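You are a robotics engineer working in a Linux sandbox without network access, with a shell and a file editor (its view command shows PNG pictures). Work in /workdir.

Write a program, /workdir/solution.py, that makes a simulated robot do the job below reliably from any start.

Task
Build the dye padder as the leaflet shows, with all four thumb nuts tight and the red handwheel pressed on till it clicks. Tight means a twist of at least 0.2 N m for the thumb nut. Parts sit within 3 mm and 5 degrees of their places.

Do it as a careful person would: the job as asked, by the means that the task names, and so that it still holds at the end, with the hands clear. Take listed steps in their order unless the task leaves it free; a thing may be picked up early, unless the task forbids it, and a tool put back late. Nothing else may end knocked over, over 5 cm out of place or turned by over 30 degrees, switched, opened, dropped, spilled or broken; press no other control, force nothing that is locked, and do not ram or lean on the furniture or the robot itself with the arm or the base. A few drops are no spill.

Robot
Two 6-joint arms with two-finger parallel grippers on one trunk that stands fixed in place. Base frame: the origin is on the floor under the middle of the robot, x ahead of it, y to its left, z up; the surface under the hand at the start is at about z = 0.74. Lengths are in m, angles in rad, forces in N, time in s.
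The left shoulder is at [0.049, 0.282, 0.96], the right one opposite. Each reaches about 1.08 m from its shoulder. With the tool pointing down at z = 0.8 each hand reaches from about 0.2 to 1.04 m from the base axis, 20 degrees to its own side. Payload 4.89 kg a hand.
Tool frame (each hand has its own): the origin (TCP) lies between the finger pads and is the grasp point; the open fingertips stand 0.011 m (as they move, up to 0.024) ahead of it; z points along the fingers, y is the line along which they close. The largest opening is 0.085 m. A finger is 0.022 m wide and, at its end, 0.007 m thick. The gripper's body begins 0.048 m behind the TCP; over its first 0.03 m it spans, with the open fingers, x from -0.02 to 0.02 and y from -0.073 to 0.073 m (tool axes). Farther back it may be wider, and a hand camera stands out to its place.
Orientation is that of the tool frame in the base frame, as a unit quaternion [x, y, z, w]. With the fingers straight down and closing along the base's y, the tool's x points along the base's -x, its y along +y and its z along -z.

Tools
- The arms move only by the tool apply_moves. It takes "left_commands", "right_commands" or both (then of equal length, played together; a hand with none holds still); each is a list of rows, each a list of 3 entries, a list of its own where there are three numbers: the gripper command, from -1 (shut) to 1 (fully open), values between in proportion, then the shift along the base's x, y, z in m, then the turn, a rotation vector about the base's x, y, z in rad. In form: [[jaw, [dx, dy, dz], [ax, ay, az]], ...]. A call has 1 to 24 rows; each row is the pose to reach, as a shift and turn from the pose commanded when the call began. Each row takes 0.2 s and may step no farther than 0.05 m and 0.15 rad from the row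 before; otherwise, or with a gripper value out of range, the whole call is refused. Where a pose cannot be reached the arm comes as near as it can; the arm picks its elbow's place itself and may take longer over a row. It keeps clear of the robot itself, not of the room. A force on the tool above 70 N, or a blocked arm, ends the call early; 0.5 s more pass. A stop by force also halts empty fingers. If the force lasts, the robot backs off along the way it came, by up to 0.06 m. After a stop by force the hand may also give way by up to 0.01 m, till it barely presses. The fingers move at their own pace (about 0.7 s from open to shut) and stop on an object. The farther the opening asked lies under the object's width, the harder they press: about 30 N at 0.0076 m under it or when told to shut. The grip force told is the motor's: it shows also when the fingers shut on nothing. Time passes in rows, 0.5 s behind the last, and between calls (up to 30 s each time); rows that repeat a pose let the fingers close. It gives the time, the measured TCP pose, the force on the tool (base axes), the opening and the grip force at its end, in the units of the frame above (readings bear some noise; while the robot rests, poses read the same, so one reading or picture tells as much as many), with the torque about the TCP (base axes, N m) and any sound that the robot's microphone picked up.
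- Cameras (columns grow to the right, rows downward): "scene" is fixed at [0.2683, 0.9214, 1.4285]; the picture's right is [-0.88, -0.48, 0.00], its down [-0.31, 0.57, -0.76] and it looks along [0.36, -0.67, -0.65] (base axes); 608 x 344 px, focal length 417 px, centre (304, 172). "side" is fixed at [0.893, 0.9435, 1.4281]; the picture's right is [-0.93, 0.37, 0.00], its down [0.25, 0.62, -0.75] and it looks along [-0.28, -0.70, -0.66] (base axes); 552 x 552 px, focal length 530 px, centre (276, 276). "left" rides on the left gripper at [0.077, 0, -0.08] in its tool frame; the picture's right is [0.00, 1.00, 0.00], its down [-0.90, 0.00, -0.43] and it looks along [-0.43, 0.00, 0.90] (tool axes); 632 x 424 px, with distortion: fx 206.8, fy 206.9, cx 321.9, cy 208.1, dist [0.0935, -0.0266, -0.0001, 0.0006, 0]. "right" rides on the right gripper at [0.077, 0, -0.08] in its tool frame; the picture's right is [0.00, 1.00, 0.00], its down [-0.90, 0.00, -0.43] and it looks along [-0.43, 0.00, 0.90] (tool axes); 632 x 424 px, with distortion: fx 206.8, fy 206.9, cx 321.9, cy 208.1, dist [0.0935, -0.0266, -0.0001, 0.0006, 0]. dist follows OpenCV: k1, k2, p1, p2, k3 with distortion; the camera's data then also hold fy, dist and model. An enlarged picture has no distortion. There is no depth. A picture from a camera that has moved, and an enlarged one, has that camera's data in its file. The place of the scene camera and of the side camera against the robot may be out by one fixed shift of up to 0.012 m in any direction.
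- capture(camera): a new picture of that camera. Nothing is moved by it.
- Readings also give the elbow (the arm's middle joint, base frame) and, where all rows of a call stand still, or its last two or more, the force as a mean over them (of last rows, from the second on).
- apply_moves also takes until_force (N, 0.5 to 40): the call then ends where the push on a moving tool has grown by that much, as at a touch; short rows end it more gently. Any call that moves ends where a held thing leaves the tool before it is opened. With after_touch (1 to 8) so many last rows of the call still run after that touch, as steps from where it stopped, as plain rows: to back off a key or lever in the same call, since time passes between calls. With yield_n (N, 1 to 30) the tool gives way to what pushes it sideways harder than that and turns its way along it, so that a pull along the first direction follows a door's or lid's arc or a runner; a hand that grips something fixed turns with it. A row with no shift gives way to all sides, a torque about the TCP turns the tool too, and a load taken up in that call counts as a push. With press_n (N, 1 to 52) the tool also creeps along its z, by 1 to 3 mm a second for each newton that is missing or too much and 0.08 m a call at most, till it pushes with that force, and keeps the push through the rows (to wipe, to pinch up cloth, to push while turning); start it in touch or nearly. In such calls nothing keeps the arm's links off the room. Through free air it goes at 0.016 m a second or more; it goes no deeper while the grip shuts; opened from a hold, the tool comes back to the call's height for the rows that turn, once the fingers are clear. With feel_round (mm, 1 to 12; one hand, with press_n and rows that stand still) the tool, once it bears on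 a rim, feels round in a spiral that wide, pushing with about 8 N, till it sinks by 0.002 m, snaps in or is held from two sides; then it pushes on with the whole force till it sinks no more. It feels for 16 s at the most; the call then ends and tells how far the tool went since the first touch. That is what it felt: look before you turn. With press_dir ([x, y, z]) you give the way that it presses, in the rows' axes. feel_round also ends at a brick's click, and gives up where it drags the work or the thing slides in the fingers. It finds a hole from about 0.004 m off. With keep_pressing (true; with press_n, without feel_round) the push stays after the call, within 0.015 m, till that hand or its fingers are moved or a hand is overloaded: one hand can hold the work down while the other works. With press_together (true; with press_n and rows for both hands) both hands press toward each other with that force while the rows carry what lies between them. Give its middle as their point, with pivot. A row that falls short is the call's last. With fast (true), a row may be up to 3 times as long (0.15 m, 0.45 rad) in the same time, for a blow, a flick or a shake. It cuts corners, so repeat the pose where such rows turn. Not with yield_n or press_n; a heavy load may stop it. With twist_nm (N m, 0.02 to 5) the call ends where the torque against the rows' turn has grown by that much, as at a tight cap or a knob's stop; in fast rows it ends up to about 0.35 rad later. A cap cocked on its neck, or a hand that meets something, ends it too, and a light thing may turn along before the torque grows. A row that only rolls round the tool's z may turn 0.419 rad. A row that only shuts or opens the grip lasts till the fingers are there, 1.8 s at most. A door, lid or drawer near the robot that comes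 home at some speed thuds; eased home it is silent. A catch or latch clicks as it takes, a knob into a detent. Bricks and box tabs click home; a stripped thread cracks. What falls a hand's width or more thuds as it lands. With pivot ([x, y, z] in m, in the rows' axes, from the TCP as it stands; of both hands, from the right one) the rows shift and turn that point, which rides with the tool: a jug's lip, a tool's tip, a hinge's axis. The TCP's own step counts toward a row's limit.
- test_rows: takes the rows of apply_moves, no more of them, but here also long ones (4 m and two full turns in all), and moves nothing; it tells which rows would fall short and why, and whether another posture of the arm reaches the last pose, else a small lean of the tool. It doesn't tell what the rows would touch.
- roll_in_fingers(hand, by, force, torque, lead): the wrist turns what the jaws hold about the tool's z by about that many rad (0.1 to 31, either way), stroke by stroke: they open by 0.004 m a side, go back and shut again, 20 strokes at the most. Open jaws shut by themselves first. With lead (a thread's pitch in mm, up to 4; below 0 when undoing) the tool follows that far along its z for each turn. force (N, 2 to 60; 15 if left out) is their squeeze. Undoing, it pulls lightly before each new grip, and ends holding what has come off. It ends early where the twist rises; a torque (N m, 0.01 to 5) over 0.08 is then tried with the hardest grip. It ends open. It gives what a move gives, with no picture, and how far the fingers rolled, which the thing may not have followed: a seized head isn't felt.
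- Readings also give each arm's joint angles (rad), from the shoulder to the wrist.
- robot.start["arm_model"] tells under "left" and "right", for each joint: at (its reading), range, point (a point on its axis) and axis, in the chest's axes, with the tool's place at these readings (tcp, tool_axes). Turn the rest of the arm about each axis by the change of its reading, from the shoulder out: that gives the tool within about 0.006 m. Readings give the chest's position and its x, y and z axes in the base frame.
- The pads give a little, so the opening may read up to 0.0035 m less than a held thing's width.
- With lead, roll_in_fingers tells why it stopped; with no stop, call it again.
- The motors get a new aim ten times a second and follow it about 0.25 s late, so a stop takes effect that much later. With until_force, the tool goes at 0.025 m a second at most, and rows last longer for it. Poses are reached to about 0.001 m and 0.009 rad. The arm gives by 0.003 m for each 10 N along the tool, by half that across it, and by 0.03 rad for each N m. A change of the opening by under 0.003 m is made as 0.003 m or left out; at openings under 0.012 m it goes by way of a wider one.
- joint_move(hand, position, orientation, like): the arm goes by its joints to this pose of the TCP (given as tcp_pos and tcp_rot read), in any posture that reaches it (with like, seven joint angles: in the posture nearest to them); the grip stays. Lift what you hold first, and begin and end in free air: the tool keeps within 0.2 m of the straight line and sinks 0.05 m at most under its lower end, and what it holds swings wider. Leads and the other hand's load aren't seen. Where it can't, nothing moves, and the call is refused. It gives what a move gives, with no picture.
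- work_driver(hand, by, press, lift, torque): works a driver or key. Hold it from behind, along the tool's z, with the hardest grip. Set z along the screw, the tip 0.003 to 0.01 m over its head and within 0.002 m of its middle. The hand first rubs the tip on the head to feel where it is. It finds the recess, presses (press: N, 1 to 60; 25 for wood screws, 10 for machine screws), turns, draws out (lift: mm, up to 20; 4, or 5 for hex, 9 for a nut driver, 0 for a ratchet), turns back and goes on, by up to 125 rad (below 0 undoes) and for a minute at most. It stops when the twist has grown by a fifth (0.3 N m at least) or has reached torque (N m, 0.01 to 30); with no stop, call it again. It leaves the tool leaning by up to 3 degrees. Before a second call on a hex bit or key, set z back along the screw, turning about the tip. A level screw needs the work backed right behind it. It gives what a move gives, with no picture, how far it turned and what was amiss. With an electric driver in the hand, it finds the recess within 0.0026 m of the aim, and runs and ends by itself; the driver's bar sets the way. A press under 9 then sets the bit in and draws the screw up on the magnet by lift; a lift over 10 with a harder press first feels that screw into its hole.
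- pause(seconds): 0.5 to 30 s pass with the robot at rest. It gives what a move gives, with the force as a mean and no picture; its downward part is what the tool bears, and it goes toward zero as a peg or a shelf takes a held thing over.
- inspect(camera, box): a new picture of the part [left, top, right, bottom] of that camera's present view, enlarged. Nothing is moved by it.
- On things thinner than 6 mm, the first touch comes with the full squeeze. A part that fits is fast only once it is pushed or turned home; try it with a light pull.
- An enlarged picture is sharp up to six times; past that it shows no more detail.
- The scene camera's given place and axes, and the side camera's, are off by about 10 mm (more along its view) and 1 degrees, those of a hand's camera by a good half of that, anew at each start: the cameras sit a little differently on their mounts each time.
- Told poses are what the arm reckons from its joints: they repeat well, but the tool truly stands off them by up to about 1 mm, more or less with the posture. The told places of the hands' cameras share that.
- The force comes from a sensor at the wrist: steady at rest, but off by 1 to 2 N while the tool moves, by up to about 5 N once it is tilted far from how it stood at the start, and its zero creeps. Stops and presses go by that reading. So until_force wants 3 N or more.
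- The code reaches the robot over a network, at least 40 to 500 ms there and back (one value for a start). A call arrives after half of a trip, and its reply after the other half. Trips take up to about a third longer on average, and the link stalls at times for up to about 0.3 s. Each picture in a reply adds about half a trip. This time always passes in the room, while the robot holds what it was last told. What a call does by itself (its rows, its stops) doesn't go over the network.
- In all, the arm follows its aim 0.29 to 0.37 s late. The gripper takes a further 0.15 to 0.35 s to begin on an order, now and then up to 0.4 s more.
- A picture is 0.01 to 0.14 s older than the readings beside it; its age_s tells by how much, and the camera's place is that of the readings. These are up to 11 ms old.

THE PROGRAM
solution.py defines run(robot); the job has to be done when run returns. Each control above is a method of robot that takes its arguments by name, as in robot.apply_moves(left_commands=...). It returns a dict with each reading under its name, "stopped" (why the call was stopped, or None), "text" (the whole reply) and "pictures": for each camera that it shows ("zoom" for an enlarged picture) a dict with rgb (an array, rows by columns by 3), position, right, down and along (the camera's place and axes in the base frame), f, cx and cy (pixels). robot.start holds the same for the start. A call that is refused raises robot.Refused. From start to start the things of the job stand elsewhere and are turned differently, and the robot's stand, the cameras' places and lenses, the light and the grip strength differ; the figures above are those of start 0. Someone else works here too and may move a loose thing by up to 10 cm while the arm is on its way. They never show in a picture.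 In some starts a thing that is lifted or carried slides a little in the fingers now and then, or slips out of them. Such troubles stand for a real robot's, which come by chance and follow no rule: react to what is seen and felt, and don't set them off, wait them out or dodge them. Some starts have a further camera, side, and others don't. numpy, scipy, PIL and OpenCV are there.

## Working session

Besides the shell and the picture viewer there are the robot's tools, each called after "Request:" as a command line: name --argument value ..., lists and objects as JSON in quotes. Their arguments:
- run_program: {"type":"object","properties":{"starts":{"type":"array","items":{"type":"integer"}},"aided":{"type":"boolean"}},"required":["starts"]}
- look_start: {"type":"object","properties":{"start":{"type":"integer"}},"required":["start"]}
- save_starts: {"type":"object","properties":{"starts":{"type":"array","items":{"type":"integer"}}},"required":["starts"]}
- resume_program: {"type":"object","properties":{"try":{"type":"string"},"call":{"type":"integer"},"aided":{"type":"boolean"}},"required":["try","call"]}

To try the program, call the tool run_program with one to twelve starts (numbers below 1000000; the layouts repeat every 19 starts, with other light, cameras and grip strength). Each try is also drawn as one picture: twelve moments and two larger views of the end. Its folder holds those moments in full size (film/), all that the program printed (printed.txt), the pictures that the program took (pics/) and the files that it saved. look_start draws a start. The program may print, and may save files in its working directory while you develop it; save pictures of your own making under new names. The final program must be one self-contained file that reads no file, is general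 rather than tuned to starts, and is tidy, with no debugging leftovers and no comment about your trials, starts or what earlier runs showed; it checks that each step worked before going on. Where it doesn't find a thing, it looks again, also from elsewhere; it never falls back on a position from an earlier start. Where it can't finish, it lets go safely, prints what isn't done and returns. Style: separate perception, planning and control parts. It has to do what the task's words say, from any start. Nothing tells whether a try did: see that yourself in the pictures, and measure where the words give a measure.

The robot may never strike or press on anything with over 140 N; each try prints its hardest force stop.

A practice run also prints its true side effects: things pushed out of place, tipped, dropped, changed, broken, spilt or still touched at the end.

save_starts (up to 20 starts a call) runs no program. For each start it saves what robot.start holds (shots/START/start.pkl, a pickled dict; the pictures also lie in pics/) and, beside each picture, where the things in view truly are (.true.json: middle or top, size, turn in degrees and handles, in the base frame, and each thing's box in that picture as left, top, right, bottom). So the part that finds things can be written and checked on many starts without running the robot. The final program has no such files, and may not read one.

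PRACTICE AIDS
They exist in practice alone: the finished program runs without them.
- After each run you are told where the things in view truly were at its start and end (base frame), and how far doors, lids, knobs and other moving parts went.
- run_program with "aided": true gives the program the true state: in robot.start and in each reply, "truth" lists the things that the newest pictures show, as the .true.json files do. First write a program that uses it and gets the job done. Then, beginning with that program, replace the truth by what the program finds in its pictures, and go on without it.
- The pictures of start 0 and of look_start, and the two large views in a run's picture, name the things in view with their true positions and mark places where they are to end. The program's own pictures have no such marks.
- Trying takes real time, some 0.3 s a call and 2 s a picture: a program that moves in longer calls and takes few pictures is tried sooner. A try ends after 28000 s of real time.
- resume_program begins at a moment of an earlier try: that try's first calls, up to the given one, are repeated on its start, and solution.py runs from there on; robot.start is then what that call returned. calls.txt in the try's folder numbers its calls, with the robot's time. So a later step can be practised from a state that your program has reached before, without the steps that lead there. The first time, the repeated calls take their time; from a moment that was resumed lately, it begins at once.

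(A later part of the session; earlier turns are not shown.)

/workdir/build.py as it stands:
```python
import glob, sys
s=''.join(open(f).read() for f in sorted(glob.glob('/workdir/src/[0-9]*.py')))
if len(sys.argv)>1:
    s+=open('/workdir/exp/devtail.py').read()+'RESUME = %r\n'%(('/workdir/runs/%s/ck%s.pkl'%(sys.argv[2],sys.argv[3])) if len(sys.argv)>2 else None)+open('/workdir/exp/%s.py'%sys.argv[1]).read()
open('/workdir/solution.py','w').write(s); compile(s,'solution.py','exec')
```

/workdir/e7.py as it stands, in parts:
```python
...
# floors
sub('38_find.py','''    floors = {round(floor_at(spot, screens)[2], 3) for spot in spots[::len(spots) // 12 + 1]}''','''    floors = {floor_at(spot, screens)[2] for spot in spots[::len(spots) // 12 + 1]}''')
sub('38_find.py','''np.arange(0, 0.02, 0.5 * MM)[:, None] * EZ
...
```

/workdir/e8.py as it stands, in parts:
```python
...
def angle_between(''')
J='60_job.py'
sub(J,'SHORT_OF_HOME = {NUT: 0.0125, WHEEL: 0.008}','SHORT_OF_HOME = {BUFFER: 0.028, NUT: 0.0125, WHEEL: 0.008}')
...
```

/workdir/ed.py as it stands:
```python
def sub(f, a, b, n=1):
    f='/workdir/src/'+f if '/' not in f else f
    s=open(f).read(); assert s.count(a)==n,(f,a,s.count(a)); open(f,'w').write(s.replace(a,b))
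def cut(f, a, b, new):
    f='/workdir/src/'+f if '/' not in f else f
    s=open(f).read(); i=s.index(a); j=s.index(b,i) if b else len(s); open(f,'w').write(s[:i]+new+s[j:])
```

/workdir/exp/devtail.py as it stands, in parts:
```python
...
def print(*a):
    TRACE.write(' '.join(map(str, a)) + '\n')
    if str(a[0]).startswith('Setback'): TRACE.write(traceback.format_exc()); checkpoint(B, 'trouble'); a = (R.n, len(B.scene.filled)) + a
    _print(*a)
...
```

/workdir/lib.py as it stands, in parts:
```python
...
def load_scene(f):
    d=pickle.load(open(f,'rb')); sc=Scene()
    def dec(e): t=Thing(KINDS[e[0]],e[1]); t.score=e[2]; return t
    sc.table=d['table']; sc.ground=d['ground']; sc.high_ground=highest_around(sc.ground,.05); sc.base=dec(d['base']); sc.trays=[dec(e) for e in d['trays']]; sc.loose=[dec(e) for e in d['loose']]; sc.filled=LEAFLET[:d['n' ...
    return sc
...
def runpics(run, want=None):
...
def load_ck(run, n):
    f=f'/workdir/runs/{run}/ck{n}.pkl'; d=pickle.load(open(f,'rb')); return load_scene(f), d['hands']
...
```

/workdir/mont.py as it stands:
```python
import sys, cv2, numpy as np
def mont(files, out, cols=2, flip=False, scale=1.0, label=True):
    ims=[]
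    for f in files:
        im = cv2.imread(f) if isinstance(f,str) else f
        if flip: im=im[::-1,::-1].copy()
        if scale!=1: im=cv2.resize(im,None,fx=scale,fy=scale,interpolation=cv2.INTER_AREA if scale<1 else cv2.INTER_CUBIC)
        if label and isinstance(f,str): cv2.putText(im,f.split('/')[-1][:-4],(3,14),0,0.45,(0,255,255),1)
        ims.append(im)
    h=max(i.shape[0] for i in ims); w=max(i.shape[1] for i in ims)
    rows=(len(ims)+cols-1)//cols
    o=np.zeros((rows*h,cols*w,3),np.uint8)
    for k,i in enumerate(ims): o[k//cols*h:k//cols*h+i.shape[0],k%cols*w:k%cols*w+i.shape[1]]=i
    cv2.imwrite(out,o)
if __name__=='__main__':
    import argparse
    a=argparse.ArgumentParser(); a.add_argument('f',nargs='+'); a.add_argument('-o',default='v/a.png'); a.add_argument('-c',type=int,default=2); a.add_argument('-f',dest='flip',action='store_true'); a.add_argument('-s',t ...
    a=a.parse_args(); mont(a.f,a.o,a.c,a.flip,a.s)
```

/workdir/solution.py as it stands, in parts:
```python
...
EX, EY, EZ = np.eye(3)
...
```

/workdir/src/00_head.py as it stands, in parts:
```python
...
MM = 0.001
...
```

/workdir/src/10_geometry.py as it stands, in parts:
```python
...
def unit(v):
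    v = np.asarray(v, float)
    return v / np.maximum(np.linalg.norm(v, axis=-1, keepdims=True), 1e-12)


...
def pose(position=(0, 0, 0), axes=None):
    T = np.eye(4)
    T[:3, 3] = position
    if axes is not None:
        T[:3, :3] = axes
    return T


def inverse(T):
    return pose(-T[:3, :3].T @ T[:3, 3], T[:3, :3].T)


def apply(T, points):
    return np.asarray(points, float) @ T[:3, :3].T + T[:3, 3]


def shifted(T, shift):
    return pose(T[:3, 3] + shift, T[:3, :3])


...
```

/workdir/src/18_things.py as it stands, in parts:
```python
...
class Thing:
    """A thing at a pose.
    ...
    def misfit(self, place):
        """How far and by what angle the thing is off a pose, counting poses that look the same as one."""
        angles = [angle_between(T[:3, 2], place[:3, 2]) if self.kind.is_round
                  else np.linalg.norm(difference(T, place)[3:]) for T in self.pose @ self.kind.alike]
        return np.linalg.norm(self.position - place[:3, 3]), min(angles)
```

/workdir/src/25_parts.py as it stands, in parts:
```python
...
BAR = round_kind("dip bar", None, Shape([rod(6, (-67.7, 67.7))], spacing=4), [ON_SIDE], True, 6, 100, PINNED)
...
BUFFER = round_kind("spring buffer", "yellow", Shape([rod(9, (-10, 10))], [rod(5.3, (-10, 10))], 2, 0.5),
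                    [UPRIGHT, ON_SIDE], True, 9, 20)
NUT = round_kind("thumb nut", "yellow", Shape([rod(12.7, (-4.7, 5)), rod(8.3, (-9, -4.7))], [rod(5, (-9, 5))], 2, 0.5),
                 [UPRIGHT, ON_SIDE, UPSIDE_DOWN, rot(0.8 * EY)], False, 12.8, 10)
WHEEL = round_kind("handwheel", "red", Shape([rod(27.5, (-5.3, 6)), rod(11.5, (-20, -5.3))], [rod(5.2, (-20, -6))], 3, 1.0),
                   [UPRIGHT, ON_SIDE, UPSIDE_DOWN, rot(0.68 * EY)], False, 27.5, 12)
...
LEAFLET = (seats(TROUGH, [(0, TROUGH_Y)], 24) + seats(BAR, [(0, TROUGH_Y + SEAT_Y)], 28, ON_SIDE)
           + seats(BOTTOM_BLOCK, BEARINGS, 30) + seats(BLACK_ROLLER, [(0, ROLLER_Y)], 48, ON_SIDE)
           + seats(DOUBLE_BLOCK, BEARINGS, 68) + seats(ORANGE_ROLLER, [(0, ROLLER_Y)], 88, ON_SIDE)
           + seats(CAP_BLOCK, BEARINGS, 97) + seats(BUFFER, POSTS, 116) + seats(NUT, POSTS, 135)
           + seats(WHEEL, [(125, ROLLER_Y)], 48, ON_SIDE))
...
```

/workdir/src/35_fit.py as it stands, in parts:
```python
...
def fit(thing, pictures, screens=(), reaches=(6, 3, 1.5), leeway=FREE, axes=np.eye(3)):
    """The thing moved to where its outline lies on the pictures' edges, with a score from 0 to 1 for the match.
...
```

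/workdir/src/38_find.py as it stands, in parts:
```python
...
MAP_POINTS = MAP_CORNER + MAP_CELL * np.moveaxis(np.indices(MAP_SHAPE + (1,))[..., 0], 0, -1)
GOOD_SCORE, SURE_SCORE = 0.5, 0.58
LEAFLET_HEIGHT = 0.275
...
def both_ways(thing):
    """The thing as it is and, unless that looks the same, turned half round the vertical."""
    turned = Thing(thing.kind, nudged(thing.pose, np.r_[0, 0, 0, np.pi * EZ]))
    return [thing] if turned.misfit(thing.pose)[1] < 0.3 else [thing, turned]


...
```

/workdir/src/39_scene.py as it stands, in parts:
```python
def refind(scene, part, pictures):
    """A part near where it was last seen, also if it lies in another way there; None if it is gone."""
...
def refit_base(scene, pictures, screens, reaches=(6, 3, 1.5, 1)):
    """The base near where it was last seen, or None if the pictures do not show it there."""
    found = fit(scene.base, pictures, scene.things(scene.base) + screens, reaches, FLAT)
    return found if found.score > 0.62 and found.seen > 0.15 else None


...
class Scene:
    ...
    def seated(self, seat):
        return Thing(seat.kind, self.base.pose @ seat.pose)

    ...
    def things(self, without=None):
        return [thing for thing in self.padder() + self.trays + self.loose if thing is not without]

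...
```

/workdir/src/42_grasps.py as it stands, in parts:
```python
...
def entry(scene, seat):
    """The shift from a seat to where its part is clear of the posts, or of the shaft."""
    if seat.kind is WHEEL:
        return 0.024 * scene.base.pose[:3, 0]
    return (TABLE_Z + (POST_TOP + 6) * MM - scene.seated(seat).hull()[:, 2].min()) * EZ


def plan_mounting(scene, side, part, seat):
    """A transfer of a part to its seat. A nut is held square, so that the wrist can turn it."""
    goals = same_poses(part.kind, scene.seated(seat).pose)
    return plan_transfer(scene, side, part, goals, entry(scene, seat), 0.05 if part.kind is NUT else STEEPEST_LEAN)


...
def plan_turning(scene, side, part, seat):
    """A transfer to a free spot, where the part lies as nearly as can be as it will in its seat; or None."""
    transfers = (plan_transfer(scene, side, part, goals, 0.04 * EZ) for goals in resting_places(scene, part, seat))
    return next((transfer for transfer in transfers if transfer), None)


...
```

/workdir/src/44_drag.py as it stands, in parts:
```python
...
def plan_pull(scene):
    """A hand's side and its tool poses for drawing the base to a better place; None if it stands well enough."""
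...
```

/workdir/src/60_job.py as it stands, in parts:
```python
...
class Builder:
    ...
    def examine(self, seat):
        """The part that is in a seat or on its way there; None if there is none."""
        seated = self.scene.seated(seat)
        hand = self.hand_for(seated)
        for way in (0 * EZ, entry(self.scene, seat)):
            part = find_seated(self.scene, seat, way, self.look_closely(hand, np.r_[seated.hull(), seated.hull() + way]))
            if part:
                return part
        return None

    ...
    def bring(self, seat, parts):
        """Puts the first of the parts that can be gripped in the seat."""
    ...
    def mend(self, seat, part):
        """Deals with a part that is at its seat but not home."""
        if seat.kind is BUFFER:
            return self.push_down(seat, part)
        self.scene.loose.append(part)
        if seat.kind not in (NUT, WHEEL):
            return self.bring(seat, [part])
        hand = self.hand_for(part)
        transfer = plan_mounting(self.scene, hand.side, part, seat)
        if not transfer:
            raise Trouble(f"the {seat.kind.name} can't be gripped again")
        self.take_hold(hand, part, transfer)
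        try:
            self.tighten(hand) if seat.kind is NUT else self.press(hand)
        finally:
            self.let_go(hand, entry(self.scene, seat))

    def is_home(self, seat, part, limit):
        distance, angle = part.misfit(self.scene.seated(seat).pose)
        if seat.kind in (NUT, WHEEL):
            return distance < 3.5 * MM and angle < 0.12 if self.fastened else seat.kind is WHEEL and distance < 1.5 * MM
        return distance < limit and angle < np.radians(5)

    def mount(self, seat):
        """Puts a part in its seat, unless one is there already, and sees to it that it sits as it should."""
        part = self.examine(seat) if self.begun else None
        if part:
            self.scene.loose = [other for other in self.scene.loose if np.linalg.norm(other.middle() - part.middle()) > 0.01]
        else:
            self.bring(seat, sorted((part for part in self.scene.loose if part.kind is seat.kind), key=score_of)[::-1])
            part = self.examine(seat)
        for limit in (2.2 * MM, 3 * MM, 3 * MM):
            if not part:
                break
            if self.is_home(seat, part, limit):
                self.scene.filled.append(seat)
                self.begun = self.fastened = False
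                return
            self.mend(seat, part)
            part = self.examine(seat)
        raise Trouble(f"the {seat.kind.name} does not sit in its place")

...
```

```bash
cd /workdir; cat > e9.py <<'E'
from ed import *
J='60_job.py'
cut(J,'    def is_home(','    def mount(','''    def is_home(self, seat, part, limit):
        place, out = self.scene.seated(seat).pose, unit(entry(self.scene, seat))
        off, angle = part.position - place[:3, 3], part.misfit(place)[1]
        short, aside = off @ out, np.linalg.norm(np.cross(off, out))
        if seat.kind in (NUT, WHEEL):
            return aside < 4 * MM and angle < 0.12 and (short < 3.5 * MM if self.fastened else seat.kind is WHEEL and short < MM)
        return aside < limit and angle < np.radians(5) and short < limit + 0.6 * MM

''')
E
python e9.py; python build.py m1; cat > t42.py <<'E'
from lib import *
# false positives of find_seated along the way, on base views taken while the seat was empty; and refind of the bar
for run in sys.argv[1:]:
    P=runpics(run,lambda d:'seek_base' in d['tags'] or 'locate' in d['tags'] or ('mount' in d['tags'] and 'look_closely' in d['tags']))
    groups=[]
    for p in P:
        if groups and p.call-groups[-1][-1].call<=3 and p.tags==groups[-1][-1].tags: groups[-1].append(p)
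        else: groups.append([p])
    for g in groups:
        sc=g[0].scene
        if 'locate' in g[0].tags:
            if len(sc.filled)==1:
                part=[t for t in sc.loose if t.kind is BAR][0]; r=refind(sc,part,g); print('bar',r and r.position*1000)
        elif 'seek_base' not in g[0].tags:
            n=len(sc.filled); sc.filled=LEAFLET[:n+1]
            if n+1<19:
                seat=LEAFLET[n+1]; t0=time.time(); way=entry(sc,seat)
                places = [shifted(sc.seated(seat).pose, share * way) for share in np.linspace(0, 1, int(np.linalg.norm(way) / 0.007) + 1)]
                F=[fit(guess, g, sc.things(), (6, 3, 1.5, 1)) for place in places for guess in both_ways(Thing(seat.kind, place))]
                b=max(F,key=score_of); print(f'{n+1}:{b.score:.2f}/{b.seen:.1f}',end=' ')
    print()
E
OMP_NUM_THREADS=1 python t42.py 021_start103 021_start104 & OMP_NUM_THREADS=1 python t42.py 021_start111 021_start107 > /tmp/o2; wait; cat /tmp/o2; python - <<'E'
from lib import *
for s,n in ((99,0),(101,0),(102,0),(96,0),(113,0),(109,0)):
    cks=sorted(glob.glob(f'runs/021_start{s}/ck*.pkl'),key=lambda f:int(f.split('ck')[-1][:-4]))
    sc=load_scene(cks[0]); r=plan_pull(sc)
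    if r:
        side,tools=r; d=unit(tools[-1][:3,3]-tools[0][:3,3])
        print(s,side,len(tools),np.round([np.degrees(np.arcsin(d@T[:3,0])) for T in tools[::4]]))
sc,h=load_ck('021_start102',698)
for part in [t for t in sc.loose if t.kind is BUFFER]:
    part.pose[2,3]=.749
    print(part.position,[bool(plan_mounting(sc,side,part,LEAFLET[11])) for side in (1,-1)],[bool(plan_turning(sc,side,part,LEAFLET[11])) for side in (1,-1)])
E
```

```text
1:0.53/1.0 bar [844.9  461.04 754.  ]
2:0.63/0.9 3:0.00/0.0 4:0.40/1.0 5:0.21/0.7 6:0.00/0.0 7:0.41/0.9 8:0.19/0.8 9:0.00/0.0 10:0.00/0.0 11:0.17/1.0 12:0.00/0.0 13:0.18/1.0 14:0.00/0.0 15:0.27/0.5 16:0.00/0.0 17:0.45/1.0 18:0.10/0.6 
1:0.42/1.0 bar [804.26 381.58 754.  ]
bar [804.07 381.46 754.  ]
bar [804.58 381.57 754.  ]
bar [804.21 381.58 754.  ]
bar [804.2 381.5 754. ]

1:0.65/1.0 bar [699.35 342.88 754.  ]
2:0.58/1.0 3:0.00/0.0 4:0.54/1.0 5:0.22/1.0 6:0.00/0.0 7:0.46/1.0 8:0.17/0.7 9:0.00/0.0 10:0.00/0.0 11:0.00/0.0 12:0.00/0.0 13:0.00/0.0 
1:0.44/1.0 bar [790.1  506.18 754.  ]
bar [790.77 506.07 754.  ]
bar [790.74 506.23 754.  ]
bar [790.83 506.27 754.  ]
bar [790.26 506.08 754.  ]

99 1 38 [-43. -30. -18.  -7.   1.   8.  13.  17.  20.  23.]
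101 1 32 [ 19.  12.   6.   1.  -3.  -6.  -8. -10.]
102 1 24 [-29. -16.  -5.   4.  11.  16.]
96 1 34 [ 53.  38.  23.   9.  -3. -14. -22. -29. -34.]
113 1 15 [-9. -3.  2.  5.]
109 1 29 [-36. -22. -10.  -0.   7.  14.  19.  22.]
[ 0.47 -0.11  0.75] [True, True] [True, True]
[0.48 0.01 0.75] [True, True] [True, True]
[ 0.37 -0.07  0.75] [True, True] [False, False]
```

```bash
cd /workdir; cat > t42.py <<'E'
from lib import *
for run in sys.argv[1:]:
    P=runpics(run,lambda d: ('mount' in d['tags'] and 'look_closely' in d['tags'] and 'locate' not in d['tags'] and 'seek_base' not in d['tags']))
    groups=[]
    for p in P:
        if groups and p.call-groups[-1][-1].call<=3 and p.tags==groups[-1][-1].tags: groups[-1].append(p)
        else: groups.append([p])
    print(run)
    for g in groups:
        sc=g[0].scene; n=len(sc.filled)
        if n>8: continue
        sc.base.pose=(refit_base(sc,g,[sc.seated(LEAFLET[n])]) or sc.base).pose
        o=''
        for m in (n,n+1):
            sc.filled=LEAFLET[:m]; seat=LEAFLET[m]; way=entry(sc,seat)*(m>n)
            places = [shifted(sc.seated(seat).pose, share * way) for share in np.linspace(0, 1, int(np.linalg.norm(way) / 0.007) + 1)]
            F=[fit(guess, g, sc.things(), (6, 3, 1.5, 1)) for place in places for guess in both_ways(Thing(seat.kind, place))]
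            b=max(F,key=score_of)
            if m==n or b.score>.4: o+=f'{"true" if m==n else "FALSE"} {m}: {b.score:.2f} weak {b.weakest:.2f} seen {b.seen:.1f} off {np.round(apply(inverse(sc.base.pose),b.position)*1000-seat.pose[:3,3]*1000)} ang {np.degrees(b.misfit(sc.seated(seat).pose)[1]):.0f}   '
        if n in (0,1,2,3,4): print('  ',o)
E
OMP_NUM_THREADS=1 python t42.py 021_start103 021_start96 021_start102 > /tmp/o1 & OMP_NUM_THREADS=1 python t42.py 021_start111 021_start112 021_start106 > /tmp/o2; wait; cat /tmp/o1 /tmp/o2
```

```text
021_start103
   true 0: 0.84 weak 0.82 seen 1.0 off [-0. -0.  0.] ang 0   FALSE 1: 0.51 weak 0.34 seen 1.0 off [  0.  -2. 126.] ang 2   
   true 1: 0.85 weak 0.86 seen 0.9 off [ 2. -0. -0.] ang 1   FALSE 2: 0.59 weak 0.25 seen 0.9 off [ 1.  2. 24.] ang 5   
   true 2: 0.83 weak 0.84 seen 0.8 off [-0.  0.  1.] ang 0   
   true 3: 0.84 weak 0.78 seen 0.7 off [-0.  1.  1.] ang 0   
   true 4: 0.72 weak 0.72 seen 1.0 off [0. 0. 0.] ang 0   
021_start96
   true 0: 0.86 weak 0.85 seen 1.0 off [0. 0. 1.] ang 0   FALSE 1: 0.49 weak 0.44 seen 1.0 off [ 5.  1. 33.] ang 0   
   true 1: 0.92 weak 0.90 seen 0.9 off [1. 0. 0.] ang 0   FALSE 2: 0.45 weak 0.30 seen 1.0 off [ 7. -3. 79.] ang 6   
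   true 2: 0.88 weak 0.86 seen 0.7 off [-0.  0.  1.] ang 0   
   true 3: 0.85 weak 0.80 seen 0.7 off [-0.  0.  1.] ang 0   
   true 4: 0.75 weak 0.73 seen 1.0 off [-0.  0.  0.] ang 0   
021_start102
   true 0: 0.88 weak 0.88 seen 1.0 off [0. 0. 1.] ang 0   FALSE 1: 0.54 weak 0.48 seen 0.9 off [ 5. -2. 32.] ang 0   
   true 1: 0.92 weak 0.92 seen 0.9 off [2. 0. 1.] ang 0   
   true 2: 0.86 weak 0.85 seen 0.7 off [-0. -0.  1.] ang 0   
   true 3: 0.86 weak 0.84 seen 0.7 off [0. 0. 1.] ang 1   
   true 4: 0.79 weak 0.76 seen 1.0 off [0. 0. 0.] ang 1   
021_start111
   true 0: 0.84 weak 0.84 seen 1.0 off [-0. -0.  0.] ang 0   FALSE 1: 0.60 weak 0.47 seen 1.0 off [-5. -1. 93.] ang 17   
   true 1: 0.92 weak 0.83 seen 0.9 off [-0. -2.  1.] ang 1   FALSE 2: 0.60 weak 0.87 seen 1.0 off [  6.  -0. 105.] ang 2   
   true 2: 0.87 weak 0.86 seen 0.7 off [0. 0. 0.] ang 1   
   true 3: 0.88 weak 0.88 seen 0.7 off [-0. -0.  1.] ang 1   FALSE 4: 0.55 weak 0.60 seen 1.0 off [ 12.   2. 113.] ang 7   
   true 4: 0.76 weak 0.67 seen 1.0 off [0. 0. 1.] ang 0   
021_start112
   true 0: 0.87 weak 0.83 seen 1.0 off [0. 0. 1.] ang 0   FALSE 1: 0.52 weak 0.39 seen 1.0 off [-3.  2. 90.] ang 13   
   true 1: 0.96 weak 0.91 seen 0.9 off [ 0. -1.  1.] ang 0   FALSE 2: 0.47 weak 0.29 seen 1.0 off [-5.  3. 17.] ang 30   
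   true 2: 0.84 weak 0.82 seen 0.7 off [0. 0. 1.] ang 1   
   true 3: 0.88 weak 0.84 seen 0.7 off [-0.  0.  1.] ang 0   
   true 4: 0.74 weak 0.74 seen 1.0 off [1. 0. 0.] ang 0   
021_start106
   true 0: 0.87 weak 0.86 seen 1.0 off [0. 0. 0.] ang 0   FALSE 1: 0.48 weak 0.45 seen 0.9 off [ 1. -4. 27.] ang 2   
   true 1: 0.94 weak 0.81 seen 0.9 off [ 0. -0.  1.] ang 0   FALSE 2: 0.41 weak 0.39 seen 0.9 off [ 5.  2. 46.] ang 7   
   true 2: 0.87 weak 0.84 seen 0.7 off [-0.  0.  1.] ang 1   
   true 3: 0.83 weak 0.82 seen 0.8 off [ 0. -0.  1.] ang 1   FALSE 4: 0.51 weak 0.57 seen 1.0 off [-0.  1. 86.] ang 1   
   true 4: 0.73 weak 0.72 seen 1.0 off [0. 0. 1.] ang 1   
```

```bash
cd /workdir; cat > e10.py <<'E'
from ed import *
J='60_job.py'
sub(J,'''        for way in (0 * EZ, entry(self.scene, seat)):''','''        for way in (0 * EZ, entry(self.scene, seat) if len(seat.kind.shape.holes.centres) else 0.015 * EZ):''')
sub(J,'''            return self.bring(seat, [part])''','''            self.begun = False
            return self.bring(seat, [part])''')
sub('38_find.py','SURE_SCORE = 0.5, 0.58','SURE_SCORE = 0.5, 0.6')
E
python e10.py; python build.py m1; python -m pyflakes solution.py 2>&1 | head
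```

```text
python3.13: No module named pyflakes
```

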